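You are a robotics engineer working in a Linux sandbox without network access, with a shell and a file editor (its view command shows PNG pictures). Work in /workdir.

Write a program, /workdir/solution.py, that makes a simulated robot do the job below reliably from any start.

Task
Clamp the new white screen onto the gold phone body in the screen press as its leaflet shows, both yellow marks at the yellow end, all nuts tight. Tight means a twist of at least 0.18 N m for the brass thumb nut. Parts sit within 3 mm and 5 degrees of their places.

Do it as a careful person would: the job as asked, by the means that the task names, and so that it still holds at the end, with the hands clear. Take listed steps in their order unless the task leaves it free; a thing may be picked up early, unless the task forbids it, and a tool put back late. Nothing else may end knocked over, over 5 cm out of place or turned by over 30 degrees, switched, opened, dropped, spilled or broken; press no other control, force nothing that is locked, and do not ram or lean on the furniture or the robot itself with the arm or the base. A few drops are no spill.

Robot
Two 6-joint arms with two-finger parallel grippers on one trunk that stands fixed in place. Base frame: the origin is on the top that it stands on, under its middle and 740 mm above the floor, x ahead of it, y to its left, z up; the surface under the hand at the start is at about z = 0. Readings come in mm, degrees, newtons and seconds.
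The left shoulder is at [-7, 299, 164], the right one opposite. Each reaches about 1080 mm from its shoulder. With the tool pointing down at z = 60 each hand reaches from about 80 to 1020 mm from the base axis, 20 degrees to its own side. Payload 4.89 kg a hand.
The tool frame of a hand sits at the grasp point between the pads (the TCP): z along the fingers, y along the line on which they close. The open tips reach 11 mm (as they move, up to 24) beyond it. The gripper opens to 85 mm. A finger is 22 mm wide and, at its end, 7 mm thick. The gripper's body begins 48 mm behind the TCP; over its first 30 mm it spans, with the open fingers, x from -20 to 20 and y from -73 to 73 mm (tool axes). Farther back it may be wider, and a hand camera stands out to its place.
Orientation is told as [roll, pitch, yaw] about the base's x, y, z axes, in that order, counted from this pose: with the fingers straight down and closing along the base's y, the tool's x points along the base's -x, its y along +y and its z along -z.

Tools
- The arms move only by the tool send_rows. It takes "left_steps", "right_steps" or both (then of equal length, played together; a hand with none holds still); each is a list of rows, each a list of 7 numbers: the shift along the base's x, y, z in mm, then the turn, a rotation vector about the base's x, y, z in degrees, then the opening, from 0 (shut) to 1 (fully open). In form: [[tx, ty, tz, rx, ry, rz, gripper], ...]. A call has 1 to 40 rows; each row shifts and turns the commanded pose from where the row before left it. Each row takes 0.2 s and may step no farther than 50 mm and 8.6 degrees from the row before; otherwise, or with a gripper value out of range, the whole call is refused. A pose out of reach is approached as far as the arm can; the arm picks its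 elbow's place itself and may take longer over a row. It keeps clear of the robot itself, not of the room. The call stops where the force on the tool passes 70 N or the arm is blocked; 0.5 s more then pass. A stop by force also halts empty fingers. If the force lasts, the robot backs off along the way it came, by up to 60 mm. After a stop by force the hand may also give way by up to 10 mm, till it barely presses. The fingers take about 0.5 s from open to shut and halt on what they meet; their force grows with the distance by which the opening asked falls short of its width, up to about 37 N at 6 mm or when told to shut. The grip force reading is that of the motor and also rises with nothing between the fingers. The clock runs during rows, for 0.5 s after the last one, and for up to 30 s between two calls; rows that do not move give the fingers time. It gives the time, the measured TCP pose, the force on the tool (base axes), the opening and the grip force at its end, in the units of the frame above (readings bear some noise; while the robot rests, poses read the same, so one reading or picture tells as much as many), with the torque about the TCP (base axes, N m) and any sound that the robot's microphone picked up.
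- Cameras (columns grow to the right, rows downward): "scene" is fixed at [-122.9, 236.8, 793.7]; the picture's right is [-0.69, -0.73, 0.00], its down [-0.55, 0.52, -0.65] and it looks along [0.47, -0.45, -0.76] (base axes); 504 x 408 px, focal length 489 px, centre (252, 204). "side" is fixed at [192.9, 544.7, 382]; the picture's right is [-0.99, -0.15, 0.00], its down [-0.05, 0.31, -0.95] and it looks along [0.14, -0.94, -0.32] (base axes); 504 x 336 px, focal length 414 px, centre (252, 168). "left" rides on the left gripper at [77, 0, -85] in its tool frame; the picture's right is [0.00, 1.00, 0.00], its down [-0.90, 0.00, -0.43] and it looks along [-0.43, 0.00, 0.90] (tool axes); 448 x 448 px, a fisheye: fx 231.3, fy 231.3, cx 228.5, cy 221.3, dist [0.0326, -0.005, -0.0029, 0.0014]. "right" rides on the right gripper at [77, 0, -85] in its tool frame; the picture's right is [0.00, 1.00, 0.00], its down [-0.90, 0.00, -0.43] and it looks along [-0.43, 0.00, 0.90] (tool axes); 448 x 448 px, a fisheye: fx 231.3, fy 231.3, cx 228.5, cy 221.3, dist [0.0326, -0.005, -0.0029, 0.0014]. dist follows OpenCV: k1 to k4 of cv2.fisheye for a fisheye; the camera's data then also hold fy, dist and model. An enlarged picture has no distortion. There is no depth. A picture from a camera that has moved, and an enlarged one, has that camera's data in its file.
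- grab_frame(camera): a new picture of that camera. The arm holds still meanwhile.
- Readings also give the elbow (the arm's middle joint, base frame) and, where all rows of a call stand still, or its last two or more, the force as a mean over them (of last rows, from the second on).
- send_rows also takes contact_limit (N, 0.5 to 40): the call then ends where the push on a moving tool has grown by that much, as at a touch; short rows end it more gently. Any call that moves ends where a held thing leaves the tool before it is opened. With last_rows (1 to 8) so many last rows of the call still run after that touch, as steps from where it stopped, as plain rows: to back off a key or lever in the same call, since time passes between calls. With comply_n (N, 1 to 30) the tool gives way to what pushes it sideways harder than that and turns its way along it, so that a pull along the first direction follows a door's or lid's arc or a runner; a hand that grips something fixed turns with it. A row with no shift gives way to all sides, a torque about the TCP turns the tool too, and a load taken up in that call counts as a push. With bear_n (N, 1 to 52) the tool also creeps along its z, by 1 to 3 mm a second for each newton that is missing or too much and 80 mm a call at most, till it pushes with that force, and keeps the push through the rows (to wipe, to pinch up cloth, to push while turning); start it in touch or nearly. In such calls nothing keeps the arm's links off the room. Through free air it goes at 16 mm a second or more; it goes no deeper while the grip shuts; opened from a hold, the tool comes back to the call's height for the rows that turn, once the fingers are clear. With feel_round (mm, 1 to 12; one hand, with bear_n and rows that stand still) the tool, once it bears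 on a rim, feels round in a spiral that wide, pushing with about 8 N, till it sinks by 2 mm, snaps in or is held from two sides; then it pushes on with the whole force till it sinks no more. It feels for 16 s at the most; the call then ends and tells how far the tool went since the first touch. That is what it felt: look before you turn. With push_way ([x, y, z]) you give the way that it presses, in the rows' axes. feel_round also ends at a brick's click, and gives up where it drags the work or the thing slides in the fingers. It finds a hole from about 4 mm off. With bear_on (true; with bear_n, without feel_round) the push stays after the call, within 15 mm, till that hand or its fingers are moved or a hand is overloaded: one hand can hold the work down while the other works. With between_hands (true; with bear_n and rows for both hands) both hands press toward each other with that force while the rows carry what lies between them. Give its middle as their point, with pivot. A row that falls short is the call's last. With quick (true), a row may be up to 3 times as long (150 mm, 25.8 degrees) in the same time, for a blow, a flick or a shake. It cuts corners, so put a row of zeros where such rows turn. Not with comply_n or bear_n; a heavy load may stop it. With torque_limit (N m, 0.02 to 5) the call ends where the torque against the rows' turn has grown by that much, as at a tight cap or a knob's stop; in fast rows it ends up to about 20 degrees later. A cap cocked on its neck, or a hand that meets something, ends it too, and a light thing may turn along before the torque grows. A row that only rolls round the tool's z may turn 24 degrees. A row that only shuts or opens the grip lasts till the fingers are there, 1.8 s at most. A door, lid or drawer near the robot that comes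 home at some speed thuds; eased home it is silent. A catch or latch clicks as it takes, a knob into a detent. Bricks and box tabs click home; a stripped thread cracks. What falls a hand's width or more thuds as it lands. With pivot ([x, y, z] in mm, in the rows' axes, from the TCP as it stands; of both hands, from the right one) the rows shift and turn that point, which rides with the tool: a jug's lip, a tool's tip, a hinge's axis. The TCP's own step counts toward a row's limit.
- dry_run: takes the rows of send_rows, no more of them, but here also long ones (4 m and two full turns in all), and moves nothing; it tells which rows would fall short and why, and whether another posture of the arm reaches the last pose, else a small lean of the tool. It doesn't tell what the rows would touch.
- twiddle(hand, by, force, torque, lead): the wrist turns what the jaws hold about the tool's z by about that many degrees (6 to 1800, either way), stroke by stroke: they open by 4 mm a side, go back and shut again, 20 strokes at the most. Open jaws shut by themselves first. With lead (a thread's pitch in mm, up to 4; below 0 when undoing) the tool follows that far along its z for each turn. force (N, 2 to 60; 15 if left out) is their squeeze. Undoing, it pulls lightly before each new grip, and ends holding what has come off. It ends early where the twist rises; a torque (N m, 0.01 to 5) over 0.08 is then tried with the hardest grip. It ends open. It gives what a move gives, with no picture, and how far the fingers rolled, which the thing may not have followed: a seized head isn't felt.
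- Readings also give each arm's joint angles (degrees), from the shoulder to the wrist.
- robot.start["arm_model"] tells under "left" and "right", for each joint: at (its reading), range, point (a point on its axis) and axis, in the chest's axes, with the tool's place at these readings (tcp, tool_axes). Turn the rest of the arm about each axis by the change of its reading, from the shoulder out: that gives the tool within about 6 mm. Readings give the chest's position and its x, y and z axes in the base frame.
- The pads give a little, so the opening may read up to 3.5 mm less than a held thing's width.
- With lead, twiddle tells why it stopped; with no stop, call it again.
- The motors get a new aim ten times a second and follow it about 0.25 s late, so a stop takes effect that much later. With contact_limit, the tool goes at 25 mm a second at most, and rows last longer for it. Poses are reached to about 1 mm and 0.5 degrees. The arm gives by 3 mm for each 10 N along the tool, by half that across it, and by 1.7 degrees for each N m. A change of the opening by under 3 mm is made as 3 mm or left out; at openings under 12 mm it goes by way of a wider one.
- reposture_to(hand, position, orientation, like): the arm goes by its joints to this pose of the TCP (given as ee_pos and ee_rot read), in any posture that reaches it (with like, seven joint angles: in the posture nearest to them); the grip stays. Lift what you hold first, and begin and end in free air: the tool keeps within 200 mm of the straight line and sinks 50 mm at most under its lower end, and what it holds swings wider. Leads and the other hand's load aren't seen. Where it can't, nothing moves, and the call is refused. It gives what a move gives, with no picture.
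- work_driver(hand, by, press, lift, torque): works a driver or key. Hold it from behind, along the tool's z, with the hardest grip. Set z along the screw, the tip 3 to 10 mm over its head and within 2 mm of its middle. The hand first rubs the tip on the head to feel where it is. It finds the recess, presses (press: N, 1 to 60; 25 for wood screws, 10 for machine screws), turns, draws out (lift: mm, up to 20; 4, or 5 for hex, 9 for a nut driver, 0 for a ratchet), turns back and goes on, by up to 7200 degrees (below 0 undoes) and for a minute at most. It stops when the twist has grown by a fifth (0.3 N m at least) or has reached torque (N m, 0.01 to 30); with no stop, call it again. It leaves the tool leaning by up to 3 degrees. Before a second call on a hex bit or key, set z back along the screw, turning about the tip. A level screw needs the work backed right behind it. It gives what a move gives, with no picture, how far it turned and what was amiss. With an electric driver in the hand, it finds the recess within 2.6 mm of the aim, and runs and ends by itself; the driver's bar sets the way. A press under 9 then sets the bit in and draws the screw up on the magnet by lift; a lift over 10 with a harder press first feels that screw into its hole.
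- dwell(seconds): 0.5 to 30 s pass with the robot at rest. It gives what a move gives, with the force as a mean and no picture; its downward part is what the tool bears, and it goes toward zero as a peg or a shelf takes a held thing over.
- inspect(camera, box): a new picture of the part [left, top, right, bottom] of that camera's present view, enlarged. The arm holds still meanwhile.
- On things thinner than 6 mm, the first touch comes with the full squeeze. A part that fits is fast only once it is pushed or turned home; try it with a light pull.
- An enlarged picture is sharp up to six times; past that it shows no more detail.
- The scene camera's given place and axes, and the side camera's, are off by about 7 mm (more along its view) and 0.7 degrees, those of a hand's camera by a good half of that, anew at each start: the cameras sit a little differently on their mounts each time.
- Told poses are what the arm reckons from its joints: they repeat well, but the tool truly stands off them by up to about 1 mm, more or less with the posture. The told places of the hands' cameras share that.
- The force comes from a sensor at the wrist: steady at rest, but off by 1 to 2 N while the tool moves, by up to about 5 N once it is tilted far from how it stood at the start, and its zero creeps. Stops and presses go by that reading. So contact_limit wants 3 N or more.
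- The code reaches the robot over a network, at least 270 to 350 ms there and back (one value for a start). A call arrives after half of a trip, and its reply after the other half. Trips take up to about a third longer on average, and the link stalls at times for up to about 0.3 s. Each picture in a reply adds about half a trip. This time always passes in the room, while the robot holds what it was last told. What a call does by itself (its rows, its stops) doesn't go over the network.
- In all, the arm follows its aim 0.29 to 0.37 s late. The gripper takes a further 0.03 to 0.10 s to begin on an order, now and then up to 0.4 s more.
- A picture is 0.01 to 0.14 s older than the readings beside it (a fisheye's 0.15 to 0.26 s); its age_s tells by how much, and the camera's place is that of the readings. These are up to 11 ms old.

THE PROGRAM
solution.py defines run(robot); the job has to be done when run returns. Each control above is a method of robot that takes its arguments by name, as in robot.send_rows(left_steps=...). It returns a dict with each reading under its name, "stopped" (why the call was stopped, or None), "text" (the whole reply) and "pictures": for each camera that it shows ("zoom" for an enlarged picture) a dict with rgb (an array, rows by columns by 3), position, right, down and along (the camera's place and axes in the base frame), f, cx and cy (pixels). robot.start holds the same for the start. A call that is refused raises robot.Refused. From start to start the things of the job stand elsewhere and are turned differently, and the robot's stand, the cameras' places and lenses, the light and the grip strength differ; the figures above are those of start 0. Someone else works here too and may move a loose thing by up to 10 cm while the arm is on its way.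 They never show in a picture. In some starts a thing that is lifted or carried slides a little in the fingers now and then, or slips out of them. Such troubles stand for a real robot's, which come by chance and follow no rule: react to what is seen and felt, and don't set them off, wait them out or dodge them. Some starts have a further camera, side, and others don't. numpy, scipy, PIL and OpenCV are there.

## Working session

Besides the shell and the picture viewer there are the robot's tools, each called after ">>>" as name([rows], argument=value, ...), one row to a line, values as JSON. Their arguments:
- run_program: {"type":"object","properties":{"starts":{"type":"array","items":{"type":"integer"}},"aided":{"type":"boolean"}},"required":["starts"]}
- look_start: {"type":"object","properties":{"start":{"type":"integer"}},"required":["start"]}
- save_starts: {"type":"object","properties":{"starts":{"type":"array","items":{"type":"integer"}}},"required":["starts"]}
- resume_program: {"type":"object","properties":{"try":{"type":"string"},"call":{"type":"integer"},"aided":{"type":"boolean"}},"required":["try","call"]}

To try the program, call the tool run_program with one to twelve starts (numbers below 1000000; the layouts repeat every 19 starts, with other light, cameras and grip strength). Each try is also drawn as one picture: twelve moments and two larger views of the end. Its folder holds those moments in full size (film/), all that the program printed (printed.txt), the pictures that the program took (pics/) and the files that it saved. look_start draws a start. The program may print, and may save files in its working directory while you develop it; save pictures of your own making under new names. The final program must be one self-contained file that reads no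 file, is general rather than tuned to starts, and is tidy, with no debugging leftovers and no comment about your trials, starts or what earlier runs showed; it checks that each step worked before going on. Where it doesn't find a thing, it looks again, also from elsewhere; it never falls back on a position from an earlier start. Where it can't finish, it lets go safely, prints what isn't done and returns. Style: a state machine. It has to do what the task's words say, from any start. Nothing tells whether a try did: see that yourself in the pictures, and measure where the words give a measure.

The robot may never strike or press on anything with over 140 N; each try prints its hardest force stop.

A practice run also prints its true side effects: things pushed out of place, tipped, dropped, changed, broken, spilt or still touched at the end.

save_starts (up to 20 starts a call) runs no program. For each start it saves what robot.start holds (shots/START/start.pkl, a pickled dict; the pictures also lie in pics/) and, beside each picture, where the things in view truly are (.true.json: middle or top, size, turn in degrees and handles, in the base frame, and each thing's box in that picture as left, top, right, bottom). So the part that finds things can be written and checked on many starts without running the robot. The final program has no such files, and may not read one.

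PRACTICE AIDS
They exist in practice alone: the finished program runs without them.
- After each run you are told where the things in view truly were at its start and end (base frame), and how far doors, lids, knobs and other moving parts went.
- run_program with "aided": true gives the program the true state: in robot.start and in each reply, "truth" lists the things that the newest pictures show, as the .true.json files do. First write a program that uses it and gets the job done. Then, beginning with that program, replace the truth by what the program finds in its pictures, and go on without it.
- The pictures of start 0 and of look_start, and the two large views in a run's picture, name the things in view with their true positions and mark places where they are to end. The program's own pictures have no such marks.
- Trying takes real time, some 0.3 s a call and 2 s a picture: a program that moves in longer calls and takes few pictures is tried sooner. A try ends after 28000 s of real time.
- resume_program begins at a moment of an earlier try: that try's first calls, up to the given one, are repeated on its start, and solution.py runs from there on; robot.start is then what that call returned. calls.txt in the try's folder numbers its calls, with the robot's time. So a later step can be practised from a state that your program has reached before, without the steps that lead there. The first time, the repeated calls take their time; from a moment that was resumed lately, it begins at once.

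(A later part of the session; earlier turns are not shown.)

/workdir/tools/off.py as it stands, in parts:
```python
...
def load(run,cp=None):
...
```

>>> run_program(starts=[0,1,2,6,8,9,13,15], aided=true)

```text
start 0: the program ran to its end; ended at 2617 s after 1031 calls; force stops 38, the hardest at 70 N; side effects: none; picture: runs/052_start0/film.png
truly, at the start (base frame, mm): gold phone body middle [184.0, -25.0, 4.0], turned 69.0 degrees; new white screen middle [262.0, -216.0, 15.0], turned -102.0 degrees; red pressure plate middle [445.0, -241.0, 17.0], turned -3.0 degrees; orange buffer middle [113.0, -260.0, 8.0], turned 50.0 degrees; orange buffer middle [301.0, -443.0, 8.0], turned -139.0 degrees; orange buffer middle [499.0, -448.0, 8.0], turned -133.0 degrees; orange buffer middle [198.0, -284.0, 8.0], turned -59.0 degrees; brass thumb nut middle [275.0, -348.0, 7.0], turned 87.0 degrees; brass thumb nut middle [371.0, -421.0, 7.0], turned 67.0 degrees; brass thumb nut middle [348.0, -336.0, 7.0], turned 21.0 degrees; brass thumb nut middle [427.0, -385.0, 7.0], turned -118.0 degrees; screen press leaflet middle [619.0, -195.0, 133.0], turned -90.0 degrees; folded orange t-shirt middle [270.0, -712.0, 29.0], turned -89.0 degrees; folded orange t-shirt middle [277.0, -709.0, 9.0], turned -91.0 degrees; rear housing middle [356.0, 220.0, 14.0], turned -90.0 degrees; bar phone leaflet middle [620.0, 365.0, 133.0], turned -90.0 degrees
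truly, at the end (base frame, mm): gold phone body middle [166.0, -106.0, 4.0], turned 72.0 degrees; new white screen middle [263.0, -209.0, 15.0], turned -101.0 degrees; red pressure plate middle [445.0, -241.0, 17.0], turned -3.0 degrees; orange buffer middle [113.0, -260.0, 8.0], turned 50.0 degrees; orange buffer middle [301.0, -443.0, 8.0], turned -139.0 degrees; orange buffer middle [499.0, -448.0, 8.0], turned -133.0 degrees; orange buffer middle [198.0, -284.0, 8.0], turned -59.0 degrees; brass thumb nut middle [275.0, -348.0, 7.0], turned 87.0 degrees; brass thumb nut middle [371.0, -421.0, 7.0], turned 67.0 degrees; brass thumb nut middle [348.0, -336.0, 7.0], turned 21.0 degrees; brass thumb nut middle [427.0, -385.0, 7.0], turned -118.0 degrees; bar phone leaflet middle [620.0, 365.0, 133.0], turned -90.0 degrees; steel inner frame middle [416.0, 345.0, 4.0], turned -90.0 degrees; number keypad middle [416.0, 505.0, 3.0], turned -90.0 degrees; call key strip middle [346.0, 505.0, 3.0], turned -90.0 degrees; screen rest middle [262.0, -216.0, 7.0], turned -102.0 degrees
lay body: the gold phone body can't be taken as it lies
lay body: the gold phone body can't be taken as it lies
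lay body: the gold phone body can't be taken as it lies
lay body: the gold phone body can't be taken as it lies
lay body: no gold phone body is to be seen
lay body: the fingers met something on their way down
lay body: no gold phone body is to be seen
Not done: lay body, and the steps after it.

start 1: the program ran to its end; ended at 1446 s after 650 calls; force stops 0; side effects: none; picture: runs/052_start1/film.png
truly, at the start (base frame, mm): gold phone body middle [200.0, -84.0, 4.0], turned -109.0 degrees; new white screen middle [259.0, -292.0, 15.0], turned -89.0 degrees; red pressure plate middle [436.0, -238.0, 17.0], turned -6.0 degrees; orange buffer middle [324.0, -206.0, 8.0], turned 16.0 degrees; orange buffer middle [397.0, -343.0, 8.0], turned 137.0 degrees; orange buffer middle [154.0, -311.0, 8.0], turned 162.0 degrees; orange buffer middle [425.0, -129.0, 8.0], turned -67.0 degrees; brass thumb nut middle [319.0, -371.0, 7.0], turned 108.0 degrees; brass thumb nut middle [247.0, -448.0, 7.0], turned 4.0 degrees; brass thumb nut middle [461.0, -389.0, 7.0], turned 13.0 degrees; brass thumb nut middle [379.0, -452.0, 7.0], turned -102.0 degrees; screen press leaflet middle [619.0, -195.0, 133.0], turned -90.0 degrees; folded orange t-shirt middle [270.0, -712.0, 29.0], turned -89.0 degrees; folded orange t-shirt middle [277.0, -709.0, 9.0], turned -91.0 degrees; rear housing middle [356.0, 220.0, 14.0], turned -90.0 degrees; screen rest middle [259.0, -292.0, 7.0], turned -89.0 degrees
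truly, at the end (base frame, mm): gold phone body middle [357.0, -40.0, 18.0], turned -90.0 degrees; new white screen middle [357.0, -40.0, 22.0], turned -90.0 degrees; red pressure plate middle [356.0, -40.0, 40.0], turned 90.0 degrees; orange buffer middle [406.0, 6.0, 40.0], turned 28.0 degrees; orange buffer middle [307.0, -86.0, 40.0], turned -178.0 degrees; orange buffer middle [306.0, 7.0, 40.0], turned 178.0 degrees; orange buffer middle [407.0, -86.0, 40.0], turned -120.0 degrees; brass thumb nut middle [406.0, 6.0, 60.0], turned 155.0 degrees; brass thumb nut middle [306.0, -86.0, 60.0], turned 53.0 degrees; brass thumb nut middle [306.0, 6.0, 60.0], turned 68.0 degrees; brass thumb nut middle [406.0, -86.0, 60.0], turned -3.0 degrees; rear housing middle [356.0, 220.0, 14.0], turned -90.0 degrees; bar phone leaflet middle [620.0, 365.0, 133.0], turned -90.0 degrees; steel inner frame middle [416.0, 345.0, 4.0], turned -90.0 degrees; number keypad middle [416.0, 505.0, 3.0], turned -90.0 degrees; call key strip middle [346.0, 505.0, 3.0], turned -90.0 degrees
fast end

start 2: the program ran to its end; ended at 2380 s after 1038 calls; force stops 54, the hardest at 70 N; side effects: none; picture: runs/052_start2/film.png
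truly, at the start (base frame, mm): gold phone body middle [142.0, -171.0, 4.0], turned 178.0 degrees; new white screen middle [249.0, -267.0, 15.0], turned -89.0 degrees; red pressure plate middle [447.0, -181.0, 17.0], turned 0.0 degrees; orange buffer middle [428.0, -360.0, 8.0], turned 171.0 degrees; orange buffer middle [225.0, -330.0, 8.0], turned 120.0 degrees; orange buffer middle [467.0, -488.0, 8.0], turned -128.0 degrees; orange buffer middle [271.0, -126.0, 8.0], turned -57.0 degrees; brass thumb nut middle [348.0, -307.0, 7.0], turned 52.0 degrees; brass thumb nut middle [219.0, -440.0, 7.0], turned -93.0 degrees; brass thumb nut middle [443.0, -317.0, 7.0], turned -113.0 degrees; brass thumb nut middle [271.0, -397.0, 7.0], turned -170.0 degrees; folded orange t-shirt middle [270.0, -712.0, 29.0], turned -89.0 degrees; folded orange t-shirt middle [277.0, -709.0, 9.0], turned -91.0 degrees; screen press leaflet middle [619.0, -195.0, 133.0], turned -90.0 degrees; rear housing middle [356.0, 220.0, 14.0], turned -90.0 degrees; screen rest middle [249.0, -267.0, 7.0], turned -89.0 degrees
truly, at the end (base frame, mm): gold phone body middle [319.0, -210.0, 4.0], turned 81.0 degrees; new white screen middle [249.0, -267.0, 15.0], turned -89.0 degrees; red pressure plate middle [447.0, -181.0, 17.0], turned 0.0 degrees; orange buffer middle [428.0, -360.0, 8.0], turned 171.0 degrees; orange buffer middle [225.0, -330.0, 8.0], turned 120.0 degrees; orange buffer middle [467.0, -488.0, 8.0], turned -128.0 degrees; orange buffer middle [271.0, -125.0, 8.0], turned -57.0 degrees; brass thumb nut middle [348.0, -307.0, 7.0], turned 52.0 degrees; brass thumb nut middle [219.0, -440.0, 7.0], turned -93.0 degrees; brass thumb nut middle [443.0, -317.0, 7.0], turned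 -113.0 degrees; brass thumb nut middle [271.0, -397.0, 7.0], turned -170.0 degrees; screen rest middle [249.0, -267.0, 7.0], turned -89.0 degrees; screen press leaflet middle [619.0, -195.0, 133.0], turned -90.0 degrees; bar phone leaflet middle [620.0, 365.0, 133.0], turned -90.0 degrees; number keypad middle [416.0, 505.0, 3.0], turned -90.0 degrees; steel inner frame middle [416.0, 345.0, 4.0], turned -90.0 degrees
lay body: the gold phone body can't be taken as it lies
lay body: the gold phone body can't be taken as it lies
lay body: the gold phone body can't be taken as it lies
lay body: the gold phone body can't be taken as it lies
lay body: the gold phone body can't be taken as it lies
lay body: the gold phone body can't be taken as it lies
lay body: the gold phone body can't be taken as it lies
Not done: lay body, and the steps after it.

start 6: the program ran to its end; ended at 1784 s after 807 calls; force stops 0; side effects: none; picture: runs/052_start6/film.png
truly, at the start (base frame, mm): gold phone body middle [166.0, -231.0, 4.0], turned -143.0 degrees; new white screen middle [226.0, -428.0, 15.0], turned -59.0 degrees; red pressure plate middle [445.0, -410.0, 17.0], turned 3.0 degrees; orange buffer middle [76.0, -611.0, 8.0], turned 44.0 degrees; orange buffer middle [369.0, -528.0, 8.0], turned 139.0 degrees; orange buffer middle [436.0, -674.0, 8.0], turned 11.0 degrees; orange buffer middle [179.0, -680.0, 8.0], turned 156.0 degrees; brass thumb nut middle [251.0, -532.0, 7.0], turned 132.0 degrees; brass thumb nut middle [329.0, -607.0, 7.0], turned 43.0 degrees; brass thumb nut middle [324.0, -552.0, 7.0], turned 27.0 degrees; brass thumb nut middle [371.0, -689.0, 7.0], turned -74.0 degrees; rear housing middle [356.0, 20.0, 14.0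], turned -90.0 degrees; folded orange t-shirt middle [270.0, -912.0, 29.0], turned -89.0 degrees; folded orange t-shirt middle [277.0, -909.0, 9.0], turned -91.0 degrees; steel inner frame middle [416.0, 145.0, 4.0], turned -90.0 degrees; new display middle [281.0, 160.0, 3.0], turned -90.0 degrees
truly, at the end (base frame, mm): gold phone body middle [357.0, -240.0, 18.0], turned -90.0 degrees; new white screen middle [356.0, -240.0, 22.0], turned -90.0 degrees; red pressure plate middle [356.0, -240.0, 40.0], turned -90.0 degrees; orange buffer middle [305.0, -194.0, 40.0], turned 165.0 degrees; orange buffer middle [307.0, -286.0, 40.0], turned -167.0 degrees; orange buffer middle [405.0, -193.0, 40.0], turned 111.0 degrees; orange buffer middle [406.0, -287.0, 40.0], turned -111.0 degrees; brass thumb nut middle [406.0, -194.0, 60.0], turned 11.0 degrees; brass thumb nut middle [406.0, -286.0, 60.0], turned -95.0 degrees; brass thumb nut middle [306.0, -286.0, 60.0], turned 68.0 degrees; brass thumb nut middle [306.0, -194.0, 60.0], turned 2.0 degrees; rear housing middle [356.0, 20.0, 14.0], turned -90.0 degrees; screen rest middle [226.0, -428.0, 7.0], turned -59.0 degrees; number keypad middle [416.0, 305.0, 3.0], turned -90.0 degrees; call key strip middle [346.0, 305.0, 3.0], turned -90.0 degrees; screen press leaflet middle [619.0, -405.0, 133.0], turned -89.0 degrees
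put buffer: the orange buffer is no longer where it was
put nut: the right arm did not arrive (stopped in row 4 (right hand): the held thing left the tool; the commanfast end

start 8: the program ran to its end; ended at 2157 s after 984 calls; force stops 0; side effects: none; picture: runs/052_start8/film.png
truly, at the start (base frame, mm): gold phone body middle [203.0, -275.0, 4.0], turned 79.0 degrees; new white screen middle [229.0, -363.0, 15.0], turned -92.0 degrees; red pressure plate middle [394.0, -309.0, 17.0], turned 2.0 degrees; orange buffer middle [340.0, -539.0, 8.0], turned -155.0 degrees; orange buffer middle [360.0, -414.0, 8.0], turned -177.0 degrees; orange buffer middle [206.0, -124.0, 8.0], turned 164.0 degrees; orange buffer middle [304.0, -265.0, 8.0], turned -16.0 degrees; brass thumb nut middle [280.0, -452.0, 7.0], turned 131.0 degrees; brass thumb nut middle [216.0, -427.0, 7.0], turned 131.0 degrees; brass thumb nut middle [279.0, -535.0, 7.0], turned -120.0 degrees; brass thumb nut middle [391.0, -501.0, 7.0], turned 16.0 degrees; folded orange t-shirt middle [220.0, -812.0, 29.0], turned -89.0 degrees; folded orange t-shirt middle [227.0, -809.0, 9.0], turned -91.0 degrees; bar phone leaflet middle [570.0, 265.0, 133.0], turned -90.0 degrees; screen press leaflet middle [569.0, -295.0, 133.0], turned -90.0 degrees; rear housing middle [306.0, 120.0, 14.0], turned -90.0 degrees
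truly, at the end (base frame, mm): gold phone body middle [306.0, -140.0, 18.0], turned -90.0 degrees; new white screen middle [306.0, -140.0, 22.0], turned -90.0 degrees; red pressure plate middle [307.0, -140.0, 40.0], turned 90.0 degrees; orange buffer middle [257.0, -94.0, 40.0], turned -118.0 degrees; orange buffer middle [257.0, -186.0, 40.0], turned -120.0 degrees; orange buffer middle [356.0, -185.0, 40.0], turned 172.0 degrees; orange buffer middle [357.0, -94.0, 40.0], turned 19.0 degrees; brass thumb nut middle [256.0, -94.0, 60.0], turned 113.0 degrees; brass thumb nut middle [256.0, -186.0, 60.0], turned -175.0 degrees; brass thumb nut middle [356.0, -186.0, 60.0], turned -52.0 degrees; brass thumb nut middle [356.0, -94.0, 60.0], turned 39.0 degrees; rear housing middle [306.0, 120.0, 14.0], turned -90.0 degrees; screen rest middle [229.0, -363.0, 7.0], turned -92.0 degrees; bar phone leaflet middle [570.0, 265.0, 133.0], turned -90.0 degrees; number keypad middle [366.0, 405.0, 3.0], turned -90.0 degrees; call key strip middle [296.0, 405.0, 3.0], turned -90.0 degrees
lay screen: the fingers met something on their way down
lay screen: the fingers met something on their way down
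put nut: the brass thumb nut is no longer where it was
put nut: the brass thumb nut is no longer where it was
put nut: the right arm did not arrive (stopped in row 4 (right hand): the held thing left the tool; the commanput nut: the brass thumb nut is no longer where it was
put nut: the brass thumb nut is not in the hand as it should be
fast end

start 9: the program ran to its end; ended at 4757 s after 2180 calls; force stops 0; side effects: none; picture: runs/052_start9/film.png
truly, at the start (base frame, mm): gold phone body middle [249.0, -109.0, 4.0], turned -110.0 degrees; new white screen middle [239.0, -222.0, 15.0], turned -96.0 degrees; red pressure plate middle [395.0, -175.0, 17.0], turned 0.0 degrees; orange buffer middle [127.0, -323.0, 8.0], turned 0.0 degrees; orange buffer middle [210.0, -290.0, 8.0], turned 92.0 degrees; orange buffer middle [174.0, -400.0, 8.0], turned -154.0 degrees; orange buffer middle [58.0, -107.0, 8.0], turned -166.0 degrees; brass thumb nut middle [308.0, -338.0, 7.0], turned 84.0 degrees; brass thumb nut middle [304.0, -427.0, 7.0], turned -97.0 degrees; brass thumb nut middle [374.0, -317.0, 7.0], turned 122.0 degrees; brass thumb nut middle [437.0, -352.0, 7.0], turned 139.0 degrees; screen press leaflet middle [569.0, -145.0, 133.0], turned -90.0 degrees; folded orange t-shirt middle [220.0, -662.0, 29.0], turned -89.0 degrees; folded orange t-shirt middle [227.0, -659.0, 9.0], turned -91.0 degrees; screen rest middle [239.0, -222.0, 7.0], turned -96.0 degrees; rear housing middle [306.0, 270.0, 14.0], turned -90.0 degrees
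truly, at the end (base frame, mm): gold phone body middle [306.0, 10.0, 18.0], turned -90.0 degrees; new white screen middle [306.0, 10.0, 22.0], turned -90.0 degrees; red pressure plate middle [306.0, 11.0, 40.0], turned 90.0 degrees; orange buffer middle [127.0, -323.0, 8.0], turned 0.0 degrees; orange buffer middle [369.0, -419.0, 7.0], turned 0.0 degrees; orange buffer middle [174.0, -400.0, 8.0], turned -154.0 degrees; orange buffer middle [58.0, -107.0, 8.0], turned -166.0 degrees; brass thumb nut middle [308.0, -338.0, 7.0], turned 84.0 degrees; brass thumb nut middle [304.0, -427.0, 7.0], turned -97.0 degrees; brass thumb nut middle [374.0, -317.0, 7.0], turned 122.0 degrees; brass thumb nut middle [437.0, -352.0, 7.0], turned 139.0 degrees; bar phone leaflet middle [570.0, 415.0, 133.0], turned -90.0 degrees; screen rest middle [239.0, -222.0, 7.0], turned -96.0 degrees; folded orange t-shirt middle [220.0, -662.0, 29.0], turned -89.0 degrees; folded orange t-shirt middle [227.0, -659.0, 9.0], turned -91.0 degrees; screen press leaflet middle [569.0, -145.0, 133.0], turned -90.0 degrees
put buffer: the orange buffer can't be taken as it lies
put buffer: the right arm did not arrive (stopped in row 7 (right hand): the held thing left the tool; the comput buffer: the orange buffer can't be taken as it lies
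put buffer: the orange buffer can't be taken as it lies
put buffer: the orange buffer can't be taken as it lies
put buffer: the right arm did not arrive (stopped in row 19 (right hand): the held thing left the tool; the coput buffer: the orange buffer can't be taken as it lies
Not done: put buffer, and the steps after it.

start 13: the program ran to its end; ended at 1404 s after 659 calls; force stops 0; side effects: none; picture: runs/052_start13/film.png
truly, at the start (base frame, mm): gold phone body middle [176.0, -95.0, 4.0], turned -115.0 degrees; new white screen middle [296.0, -270.0, 15.0], turned -90.0 degrees; red pressure plate middle [441.0, -171.0, 17.0], turned -175.0 degrees; orange buffer middle [240.0, -199.0, 8.0], turned 47.0 degrees; orange buffer middle [205.0, -355.0, 8.0], turned 101.0 degrees; orange buffer middle [404.0, -455.0, 8.0], turned -28.0 degrees; orange buffer middle [373.0, -331.0, 8.0], turned -69.0 degrees; brass thumb nut middle [323.0, -376.0, 7.0], turned -72.0 degrees; brass thumb nut middle [345.0, -452.0, 7.0], turned -20.0 degrees; brass thumb nut middle [428.0, -275.0, 7.0], turned 107.0 degrees; brass thumb nut middle [384.0, -400.0, 7.0], turned 18.0 degrees; screen press leaflet middle [619.0, -195.0, 133.0], turned -90.0 degrees; screen rest middle [296.0, -270.0, 7.0], turned -90.0 degrees; folded orange t-shirt middle [270.0, -712.0, 29.0], turned -89.0 degrees; folded orange t-shirt middle [277.0, -709.0, 9.0], turned -91.0 degrees; rear housing middle [356.0, 220.0, 14.0], turned -90.0 degrees
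truly, at the end (base frame, mm): gold phone body middle [357.0, -40.0, 18.0], turned -90.0 degrees; new white screen middle [357.0, -40.0, 22.0], turned -91.0 degrees; red pressure plate middle [357.0, -40.0, 40.0], turned -90.0 degrees; orange buffer middle [406.0, 7.0, 40.0], turned 58.0 degrees; orange buffer middle [306.0, 6.0, 40.0], turned 139.0 degrees; orange buffer middle [306.0, -86.0, 40.0], turned 33.0 degrees; orange buffer middle [407.0, -86.0, 40.0], turned -62.0 degrees; brass thumb nut middle [306.0, -86.0, 60.0], turned -25.0 degrees; brass thumb nut middle [406.0, -86.0, 60.0], turned 69.0 degrees; brass thumb nut middle [306.0, 6.0, 60.0], turned 157.0 degrees; brass thumb nut middle [406.0, 6.0, 60.0], turned 8.0 degrees; rear housing middle [356.0, 220.0, 14.0], turned -90.0 degrees; screen rest middle [296.0, -270.0, 7.0], turned -90.0 degrees; bar phone leaflet middle [620.0, 365.0, 133.0], turned -90.0 degrees; steel inner frame middle [416.0, 345.0, 4.0], turned -90.0 degrees; number keypad middle [416.0, 505.0, 3.0], turned -90.0 degrees
fast end

start 15: the program ran to its end; ended at 2761 s after 1336 calls; force stops 0; side effects: none; picture: runs/052_start15/film.png
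truly, at the start (base frame, mm): gold phone body middle [275.0, -146.0, 4.0], turned -88.0 degrees; new white screen middle [292.0, -241.0, 15.0], turned -68.0 degrees; red pressure plate middle [447.0, -182.0, 17.0], turned -1.0 degrees; orange buffer middle [181.0, -263.0, 8.0], turned 65.0 degrees; orange buffer middle [488.0, -304.0, 8.0], turned 113.0 degrees; orange buffer middle [118.0, -304.0, 8.0], turned 168.0 degrees; orange buffer middle [189.0, -443.0, 8.0], turned -75.0 degrees; brass thumb nut middle [303.0, -320.0, 7.0], turned 98.0 degrees; brass thumb nut middle [336.0, -448.0, 7.0], turned 10.0 degrees; brass thumb nut middle [413.0, -344.0, 7.0], turned 63.0 degrees; brass thumb nut middle [458.0, -458.0, 7.0], turned 115.0 degrees; folded orange t-shirt middle [270.0, -712.0, 29.0], turned -89.0 degrees; folded orange t-shirt middle [277.0, -709.0, 9.0], turned -91.0 degrees; screen press leaflet middle [619.0, -195.0, 133.0], turned -90.0 degrees; rear housing middle [356.0, 220.0, 14.0], turned -90.0 degrees; screen rest middle [292.0, -241.0, 7.0], turned -68.0 degrees
truly, at the end (base frame, mm): gold phone body middle [356.0, -40.0, 18.0], turned -90.0 degrees; new white screen middle [356.0, -40.0, 22.0], turned -90.0 degrees; red pressure plate middle [357.0, -41.0, 40.0], turned 90.0 degrees; orange buffer middle [306.0, -86.0, 40.0], turned 7.0 degrees; orange buffer middle [487.0, 73.0, 7.0], turned -9.0 degrees; orange buffer middle [407.0, -86.0, 40.0], turned 147.0 degrees; orange buffer middle [406.0, 7.0, 40.0], turned -24.0 degrees; brass thumb nut middle [303.0, -320.0, 7.0], turned 98.0 degrees; brass thumb nut middle [336.0, -448.0, 7.0], turned 10.0 degrees; brass thumb nut middle [413.0, -344.0, 7.0], turned 63.0 degrees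; brass thumb nut middle [458.0, -458.0, 7.0], turned 115.0 degrees; screen press leaflet middle [619.0, -195.0, 133.0], turned -90.0 degrees; screen rest middle [292.0, -241.0, 7.0], turned -68.0 degrees; bar phone leaflet middle [620.0, 365.0, 133.0], turned -90.0 degrees; number keypad middle [416.0, 505.0, 3.0], turned -90.0 degrees; steel inner frame middle [416.0, 345.0, 4.0], turned -90.0 degrees
put buffer: no orange buffer is to be seen
put buffer: no orange buffer is to be seen
put buffer: no orange buffer is to be seen
put buffer: no orange buffer is to be seen
put buffer: no orange buffer is to be seen
put buffer: no orange buffer is to be seen
put buffer: no orange buffer is to be seen
Not done: put buffer, and the steps after it.
```

```bash
cd /workdir && for s in 2 0; do echo "--- $s"; cut -c1-140 runs/052_start$s/notes.txt | grep -v '^seen' | head -32; done; python3 - <<'E'
import pickle,numpy as np,cv2
for s in (2,0):
    st,log=pickle.load(open(f'runs/052_start{s}/log.pkl','rb')); c=0
    for i,(n,k,o) in enumerate(log):
        if n=='send_rows' and o['stopped'] and c<7:
            c+=1; print(i,o['time'],o['right_ee_pos'],o['right_ee_rot'],o['right_ft_force'],o['right_wrist_torque'],o['right_width'],k.get('contact_limit'),o['stopped'][:130])
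E
```

```text
--- 2
press 0.88 7 [356.27, -39.56, 0.0, 0.0, 0.0, 0.06] 1.0 [3.11, -0.4, 2.02, 0.06, -0.34, 0.26]
== lay_body call 28 t 63.1
recognise gold phone body False [0.9, 0.9] [143.22, -170.67, 0.0, 0.0, 0.0, -92.0]
  measured [143.67, -171.06, -0.24, 0.7, -0.31, -92.15] 1.0 1.0
  look gold phone body False [-0.68, -0.72, -0.24, -0.3, 0.16, -0.1] 1.0
  take gold phone body [143.1, -141.7, 21.1, 0.1, 0.1, -92.3] [0.95, -0.15, -0.14, -0.1, -0.1, 0.05] w 58.0 24.0 [0.6, 0.1, -0.1]
DROP BODY [278.0, -110.0, 115.0]
lay body: forced drop
== lay_body call 50 t 107.6
  look gold phone body False [0.86, 1.88, 1.21, 0.21, -0.23, -0.34] 0.08
  look gold phone body False [-0.0, -0.0, 0.0, 0.0, 0.0, 0.0] 0.0
  look gold phone body False [-1.22, 1.71, 1.28, 0.46, 0.72, -0.12] 0.08
recognise gold phone body True [0.64, 0.72] [299.25, -166.39, -4.45, 0.0, 0.0, -8.0]
  measured [298.52, -166.3, -4.26, -11.18, -1.66, -7.03] 0.95 0.97
rearrange gold phone body True False None
drag [4.0, -6.93]
recognise gold phone body True [0.66, 0.8] [298.39, -168.31, 0.0, 0.0, 0.0, -7.03]
  measured [298.18, -168.47, -4.2, -11.36, -1.78, -7.19] 0.95 0.98
rearrange gold phone body True False None
drag [4.0, -6.93]
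recognise gold phone body True [0.67, 0.78] [298.24, -168.95, -0.0, 0.0, 0.0, -7.19]
  measured [298.16, -169.22, -1.51, -12.66, -1.87, -7.23] 0.82 0.96
rearrange gold phone body True False None
drag [4.0, -6.93]
recognise gold phone body True [0.68, 0.81] [298.62, -171.95, 1.77, 0.0, 0.0, -7.23]
  measured [298.67, -171.51, -3.75, -11.72, -1.31, -7.18] 0.86 0.98
rearrange gold phone body True False None
drag [4.0, -6.93]
recognise gold phone body True [0.69, 0.81] [300.09, -173.64, 0.0, 0.0, 0.0, -7.18]
  measured [301.02, -173.77, -2.34, -12.45, -0.26, -7.2] 0.9 0.97
rearrange gold phone body True False None
drag [4.0, -6.93]
--- 0
press 0.87 7 [356.58, -40.04, 0.0, 0.0, 0.0, 0.01] 1.0 [-1.61, -2.41, 6.7, 0.36, -0.02, -0.0]
== lay_body call 28 t 64.0
recognise gold phone body False [0.9, 0.91] [185.71, -25.22, -0.0, 0.0, 0.0, 160.0]
  measured [185.21, -25.27, 0.46, -0.06, 0.5, 159.11] 1.0 1.0
  look gold phone body False [0.69, -0.22, -0.06, -0.23, 0.02, 0.02] 1.0
  take gold phone body [158.2, -14.4, 21.2, 0.2, 0.1, 159.2] [-0.26, -0.28, -0.24, -0.2, -0.1, -0.07] w 58.0 29.4 [0.1, -0.7, 0.0]
DROP BODY [366.0, -63.0, 115.0]
lay body: forced drop
== lay_body call 55 t 116.4
  look gold phone body False [1.2, 2.0, 1.48, -0.1, -0.2, -0.31] 0.08
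  look gold phone body False [0.63, -2.66, 1.14, 0.13, -0.18, 0.03] 0.08
  look gold phone body False [-0.86, 1.69, 1.11, 0.56, 0.71, -0.23] 0.08
recognise gold phone body True [0.69, 0.66] [286.93, -160.92, 4.98, 0.0, 0.0, -171.0]
  measured [287.02, -161.36, 8.4, 17.24, -3.39, -170.44] 0.93 0.96
rearrange gold phone body True False 27.73
  look gold phone body True [-3.7, -0.33, -1.02, -7.42, -1.45, 0.28] 0.92
  take gold phone body [264.1, -161.5, 30.0, -10.0, 4.8, 9.1] [-0.37, -0.06, 0.1, 0.17, 0.06, 0.29] w 58.0 36.5 [-0.3, -0.5, 1.5]
  staged [-0.29, -0.0, 0.0, -0.16, -0.09, -0.2]
recognise gold phone body True [0.49, 0.8] [160.81, -102.59, 7.45, 0.0, 0.0, 162.0]
  measured [160.5, -101.63, -1.04, 13.66, 4.01, 161.7] 0.87 0.92
rearrange gold phone body True False None
drag [4.0, -6.93]
recognise gold phone body True [0.55, 0.8] [162.66, -103.03, -0.0, 0.0, 0.0, 161.7]
  measured [162.82, -101.08, -4.35, -18.75, 3.41, 161.75] 0.9 0.92
rearrange gold phone body True False None
drag [4.0, -6.93]
recognise gold phone body True [0.51, 0.8] [163.1, -103.67, 0.24, 0.0, 0.0, 161.75]
  measured [163.68, -102.34, -4.78, -20.47, 3.76, 161.62] 0.88 0.9
rearrange gold phone body True False None
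drag [4.0, -6.93]
recognise gold phone body True [0.49, 0.78] [164.11, -104.37, 0.0, 0.0, 0.0, 161.62]
  measured [164.3, -103.35, -4.83, -18.94, 3.12, 161.66] 0.9 0.92
72 176.1 [299.6, -164.6, 31.8] [0.3, -0.1, 47.0] [0.4, -0.2, 1.3] [0.04, 0.07, 0.0] 0.0 3.0 stopped in row 5 (right hand): the force on the tool changed by as much as was asked; the commanded pose now lies on the row's lin
81 194.8 [297.2, -167.9, 31.8] [-0.3, 0.0, 47.0] [0.0, 0.0, 0.5] [0.03, 0.0, 0.02] 0.0 3.0 stopped in row 3 (right hand): the force on the tool changed by as much as was asked; the commanded pose now lies on the row's lin
82 197.4 [300.6, -171.6, 31.7] [-0.3, 0.0, 47.0] [0.5, -0.5, 1.8] [0.04, -0.01, -0.01] 0.0 None stopped in row 10 (right hand): the force on the tool passed its limit at 70 N (the readings are from after the stop); the command
90 214.6 [297.9, -167.2, 31.7] [0.0, 0.0, 46.7] [0.5, -0.2, 0.9] [0.04, 0.06, 0.01] 0.0 3.0 stopped in row 11 (right hand): the force on the tool changed by as much as was asked; the commanded pose now lies on the row's li
99 233.7 [298.8, -169.9, 31.7] [0.0, 0.1, 46.4] [0.1, 0.0, 0.8] [0.02, 0.02, 0.02] 0.0 3.0 stopped in row 5 (right hand): the force on the tool changed by as much as was asked; the commanded pose now lies on the row's lin
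108 253.5 [300.5, -172.2, 31.8] [-0.3, -0.2, 45.7] [0.2, 0.4, 0.9] [-0.03, 0.0, 0.02] 0.0 3.0 stopped in row 9 (right hand): the force on the tool changed by as much as was asked; the commanded pose now lies on the row's lin
109 255.9 [302.2, -173.6, 31.6] [-0.1, -0.1, 45.7] [0.3, 0.5, 0.6] [-0.08, 0.01, 0.0] 0.0 None stopped in row 8 (right hand): the force on the tool passed its limit at 70 N (the readings are from after the stop); the commande
104 249.1 [136.5, -92.7, 20.9] [-0.3, -0.1, -18.5] [-0.1, -0.1, 0.0] [0.02, 0.04, 0.02] 58.0 4.0 stopped in row 20 (right hand): the force on the tool changed by as much as was asked; the commanded pose now lies on the row's li
113 270.6 [160.1, -100.5, 31.6] [0.1, 0.2, 72.6] [-0.5, -0.8, 0.0] [0.13, -0.09, 0.01] 0.0 3.0 stopped in row 11 (right hand): the force on the tool changed by as much as was asked; the commanded pose now lies on the row's li
114 273.2 [162.7, -104.2, 31.3] [0.2, 0.0, 72.7] [-0.3, 0.2, 0.1] [-0.03, -0.06, 0.01] 0.0 None stopped in row 9 (right hand): the force on the tool passed its limit at 70 N (the readings are from after the stop); the commande
122 289.2 [161.4, -102.6, 31.3] [0.0, 0.2, 71.9] [-1.0, -0.3, -0.2] [0.06, -0.15, 0.02] 0.0 3.0 stopped in row 4 (right hand): the force on the tool changed by as much as was asked; the commanded pose now lies on the row's lin
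123 291.9 [164.0, -105.8, 31.3] [0.0, 0.2, 71.9] [-0.2, 0.2, 1.3] [0.05, -0.05, 0.01] 0.0 None stopped in row 9 (right hand): the force on the tool passed its limit at 70 N (the readings are from after the stop); the commande
131 307.8 [161.8, -104.5, 31.3] [0.0, -0.2, 72.2] [-0.1, 0.3, 0.4] [-0.03, -0.01, 0.02] 0.0 3.0 stopped in row 5 (right hand): the force on the tool changed by as much as was asked; the commanded pose now lies on the row's lin
132 310.4 [163.8, -107.3, 31.3] [0.0, -0.1, 72.2] [-0.5, -0.3, 0.2] [0.04, -0.06, 0.02] 0.0 None stopped in row 9 (right hand): the force on the tool passed its limit at 70 N (the readings are from after the stop); the commande
```

View /workdir/runs/052_start2/film.png

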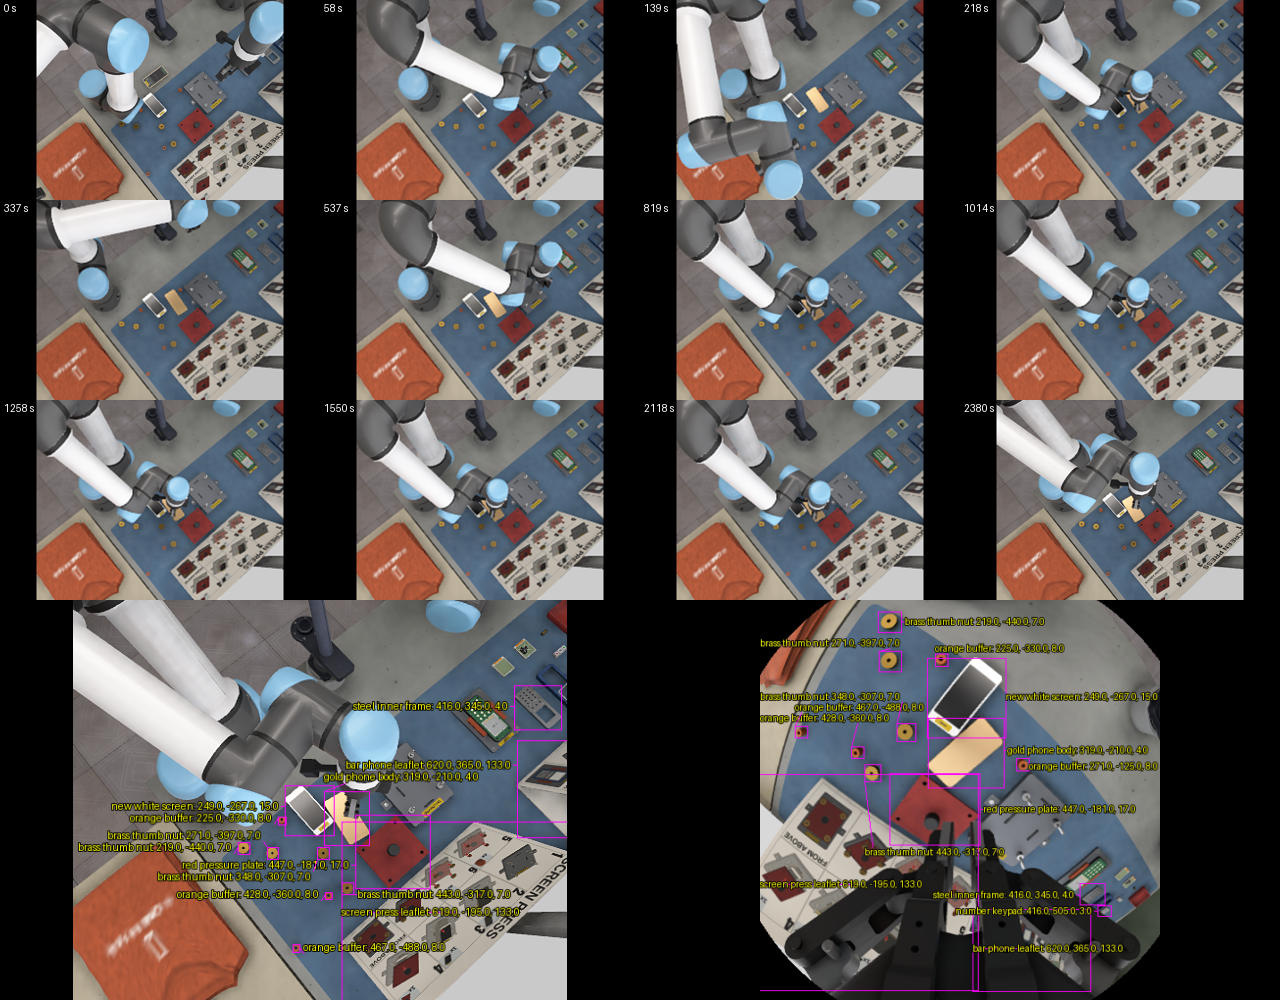

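```bash
cd /workdir && python3 - <<'E'
import pickle,numpy as np,cv2
ims=[]
for s in (2,0):
    st,log=pickle.load(open(f'runs/052_start{s}/log.pkl','rb'))
    z=[(i,o) for i,(n,k,o) in enumerate(log) if n=='inspect' and i>58][:(3 if s==2 else 8)]
    for i,o in z:
        print(s,i,[(t['centre'],t['yaw'],t.get('size')) for t in o['truth'] if 'gold' in t['name']])
        ims.append(cv2.resize(o['pictures']['zoom']['rgb'],(330,330),interpolation=cv2.INTER_AREA))
    if s==2:
        for i in (81,82):
            n,k,o=log[i]; print({a:(b if a!='right_steps' else np.round(b,1).tolist()) for a,b in k.items()}); print(' | '.join(l for l in o['text'].split('\n') if not l.startswith(('left_','right_','chest','time','truth')))[:900])
ims+= [ims[0]*0]*(12-len(ims))
cv2.imwrite('/tmp/a.png',cv2.cvtColor(np.vstack([np.hstack(ims[i:i+4]) for i in (0,4,8)]),cv2.COLOR_RGB2BGR))
E
echo --- 9; grep -v '^seen' runs/052_start9/notes.txt | cut -c1-150 | awk '/DROP BUFFER/{f=1} f' | grep -v '^recog' | head -40
```

```text
2 67 [([297.0, -166.0, 4.0], 83.0, [58.0, 122.0, 7.0])]
2 69 [([297.0, -166.0, 4.0], 83.0, [58.0, 122.0, 7.0])]
2 76 [([297.0, -168.0, 4.0], 83.0, [58.0, 122.0, 7.0])]
{'right_steps': [[0.0, 0.0, -0.5, 0.0, 0.0, 0.0, 0.0], [0.0, 0.0, -0.5, 0.0, 0.0, 0.0, 0.0], [0.0, 0.0, -0.5, 0.0, 0.0, 0.0, 0.0], [0.0, 0.0, -0.5, 0.0, 0.0, 0.0, 0.0], [0.0, 0.0, -0.5, 0.0, 0.0, 0.0, 0.0], [0.0, 0.0, -0.5, 0.0, 0.0, 0.0, 0.0], [0.0, 0.0, -0.5, 0.0, 0.0, 0.0, 0.0], [0.0, 0.0, -0.5, 0.0, 0.0, 0.0, 0.0], [0.0, 0.0, -0.5, 0.0, 0.0, 0.0, 0.0], [0.0, 0.0, -0.5, 0.0, 0.0, 0.0, 0.0], [0.0, 0.0, -0.5, 0.0, 0.0, 0.0, 0.0], [0.0, 0.0, -0.5, 0.0, 0.0, 0.0, 0.0], [0.0, 0.0, -0.5, 0.0, 0.0, 0.0, 0.0], [0.0, 0.0, -0.5, 0.0, 0.0, 0.0, 0.0], [0.0, 0.0, -0.5, 0.0, 0.0, 0.0, 0.0], [0.0, 0.0, -0.5, 0.0, 0.0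, 0.0, 0.0], [0.0, 0.0, -0.5, 0.0, 0.0, 0.0, 0.0], [0.0, 0.0, -0.5, 0.0, 0.0, 0.0, 0.0], [0.0, 0.0, -0.5, 0.0, 0.0, 0.0, 0.0], [0.0, 0.0, -0.5, 0.0, 0.0, 0.0, 0.0], [0.0, 0.0, -0.5, 0.0, 0.0, 0.0, 0.0], [0.0, 0.0, -0.5, 0.0, 0.0, 0.0, 0.0], [0.0, 0.0, 0.0, 0.0, 0.0, 0.0, 0.0]], 'contact_limit': 3.0}
right joints allow a turn about the tool's z of: [190.0, -150.0] | stopped in row 3 (right hand): the force on the tool changed by as much as was asked; the commanded pose now lies on the row's line, as far along as the tool got
{'right_steps': [[0.0, 0.0, 0.0, 0.0, 0.0, 0.0, 0.0], [0.0, 0.0, 0.0, 0.0, 0.0, 0.0, 0.0], [0.0, 0.0, 0.0, 0.0, 0.0, 0.0, 0.0], [0.0, 0.0, 0.0, 0.0, 0.0, 0.0, 0.0], [0.9, -1.1, 0.0, 0.0, 0.0, 0.0, 0.0], [0.9, -1.1, 0.0, 0.0, 0.0, -0.0, 0.0], [0.9, -1.1, 0.0, 0.0, 0.0, 0.0, 0.0], [0.9, -1.1, 0.0, 0.0, 0.0, 0.0, 0.0], [0.9, -1.1, 0.0, 0.0, 0.0, -0.0, 0.0], [0.9, -1.1, 0.0, 0.0, 0.0, 0.0, 0.0], [0.0, 0.0, 0.0, 0.0, 0.0, 0.0, 0.0], [0.0, 0.0, 0.0, 0.0, 0.0, 0.0, 0.0]], 'bear_n': 6.0}
right joints allow a turn about the tool's z of: [190.0, -150.0] | stops so far: 1, the hardest at 70 N | stopped in row 10 (right hand): the force on the tool passed its limit at 70 N (the readings are from after the stop); the commanded pose is now the measured one
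0 60 [([287.0, -160.0, 12.0], 100.0, [58.0, 122.0, 7.0])]
0 80 [([287.0, -160.0, 12.0], 100.0, [58.0, 122.0, 7.0])]
0 82 [([287.0, -160.0, 12.0], 100.0, [58.0, 122.0, 7.0])]
0 86 [([287.0, -160.0, 12.0], 100.0, [58.0, 122.0, 7.0])]
0 108 [([160.0, -101.0, 4.0], 72.0, [58.0, 122.0, 7.0])]
0 110 [([160.0, -101.0, 4.0], 72.0, [58.0, 122.0, 7.0])]
0 117 [([161.0, -102.0, 4.0], 72.0, [58.0, 122.0, 7.0])]
0 119 [([161.0, -102.0, 4.0], 72.0, [58.0, 122.0, 7.0])]
--- 9
DROP BUFFER [206.0, -172.0, 115.0]
put buffer: forced drop
== put_buffer call 362 t 846.7
  look orange buffer False [-2.85, 7.42, 6.26, 34.67, 27.02, 0.0] 0.35
  look orange buffer False [3.08, -5.38, -2.34, -18.11, -7.67, -0.0] 0.27
  look orange buffer False [13.58, -10.08, 15.19, -21.59, -20.65, 0.0] 0.38
  measured [195.01, -167.92, -6.17, 0.0, 0.0, 88.0] 0.36 0.37
rearrange orange buffer True False 2.46
  take orange buffer [195.0, -168.3, 25.5, 0.1, -0.1, -2.4] [0.09, 0.26, -0.3, -0.1, 0.1, 0.4] w 16.0 21.8 [-0.2, -0.7, 0.2]
  staged [0.08, 0.76, 0.0, 0.0, -0.2, -0.3]
  measured [370.02, -419.02, -1.05, 0.0, 0.0, 90.0] 0.4 0.44
rearrange orange buffer True False 2.14
  take orange buffer [370.1, -419.0, 25.3, 0.0, 0.1, 0.0] [0.25, -0.3, -0.1, 0.0, -0.1, -0.0] w 16.0 16.4 [-0.1, -0.7, 0.5]
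  staged [0.33, -0.15, -0.1, 0.2, 0.2, -0.1]
  measured [161.63, -154.85, 1.04, 0.0, 0.0, 159.0] 0.41 0.42
rearrange orange buffer True False 2.15
  take orange buffer [162.3, -154.7, 25.3, 0.0, 0.2, 69.4] [-0.81, 0.04, -0.1, 0.0, -0.2, -0.4] w 16.0 16.3 [0.1, -0.3, 0.5]
  staged [0.05, -0.32, 0.9, 0.0, 0.1, 0.4]
  measured [369.98, -420.95, -1.29, 0.0, 0.0, 90.0] 0.39 0.42
rearrange orange buffer True False 2.15
  take orange buffer [370.1, -421.4, 25.6, -0.2, 0.1, 0.0] [0.12, 0.34, -0.4, 0.2, -0.1, -0.0] w 16.0 17.1 [0.0, -0.8, -0.4]
  staged [0.19, 0.16, -0.2, 0.1, 0.0, 0.0]
  measured [162.39, -153.65, -2.56, 0.0, 0.0, 159.0] 0.39 0.4
rearrange orange buffer True False 2.15
  take orange buffer [162.4, -153.0, 25.1, -0.1, 0.0, 69.0] [0.4, -0.19, 0.1, 0.1, 0.0, -0.0] w 16.0 16.8 [0.2, -0.5, 0.4]
  staged [0.36, -0.44, 0.3, -0.5, -0.1, 0.0]
  measured [369.25, -420.54, -0.57, 0.0, 0.0, 90.0] 0.39 0.4
rearrange orange buffer True False 2.15
  take orange buffer [369.6, -420.6, 25.8, 0.2, 0.1, 0.4] [0.05, -0.1, -0.6, -0.2, -0.1, -0.4] w 16.0 21.9 [0.4, -0.5, 0.3]
  staged [0.18, 0.04, 0.0, 0.2, 0.1, 0.2]
  measured [162.19, -154.46, -0.48, 0.0, 0.0, 159.0] 0.42 0.43
rearrange orange buffer True False 2.15
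  take orange buffer [162.3, -153.9, 25.1, 0.2, 0.0, 68.7] [-0.17, -0.03, 0.1, -0.2, 0.0, 0.3] w 16.0 17.0 [0.6, -0.5, 0.7]
  staged [0.01, 0.14, 1.0, 0.2, -0.1, -0.1]
  measured [369.56, -419.71, 0.81, 0.0, 0.0, 90.0] 0.42 0.42
rearrange orange buffer True False 2.14
  take orange buffer [369.7, -419.4, 25.3, 0.1, -0.1, 0.0] [0.09, -0.26, -0.1, -0.1, 0.1, -0.0] w 16.0 16.5 [0.0, -0.6, 0.9]
  staged [-0.26, 0.02, 0.8, 0.0, 0.2, -0.1]
put buffer: the orange buffer can't be taken as it lies
== put_buffer call 562 t 1271.8
```

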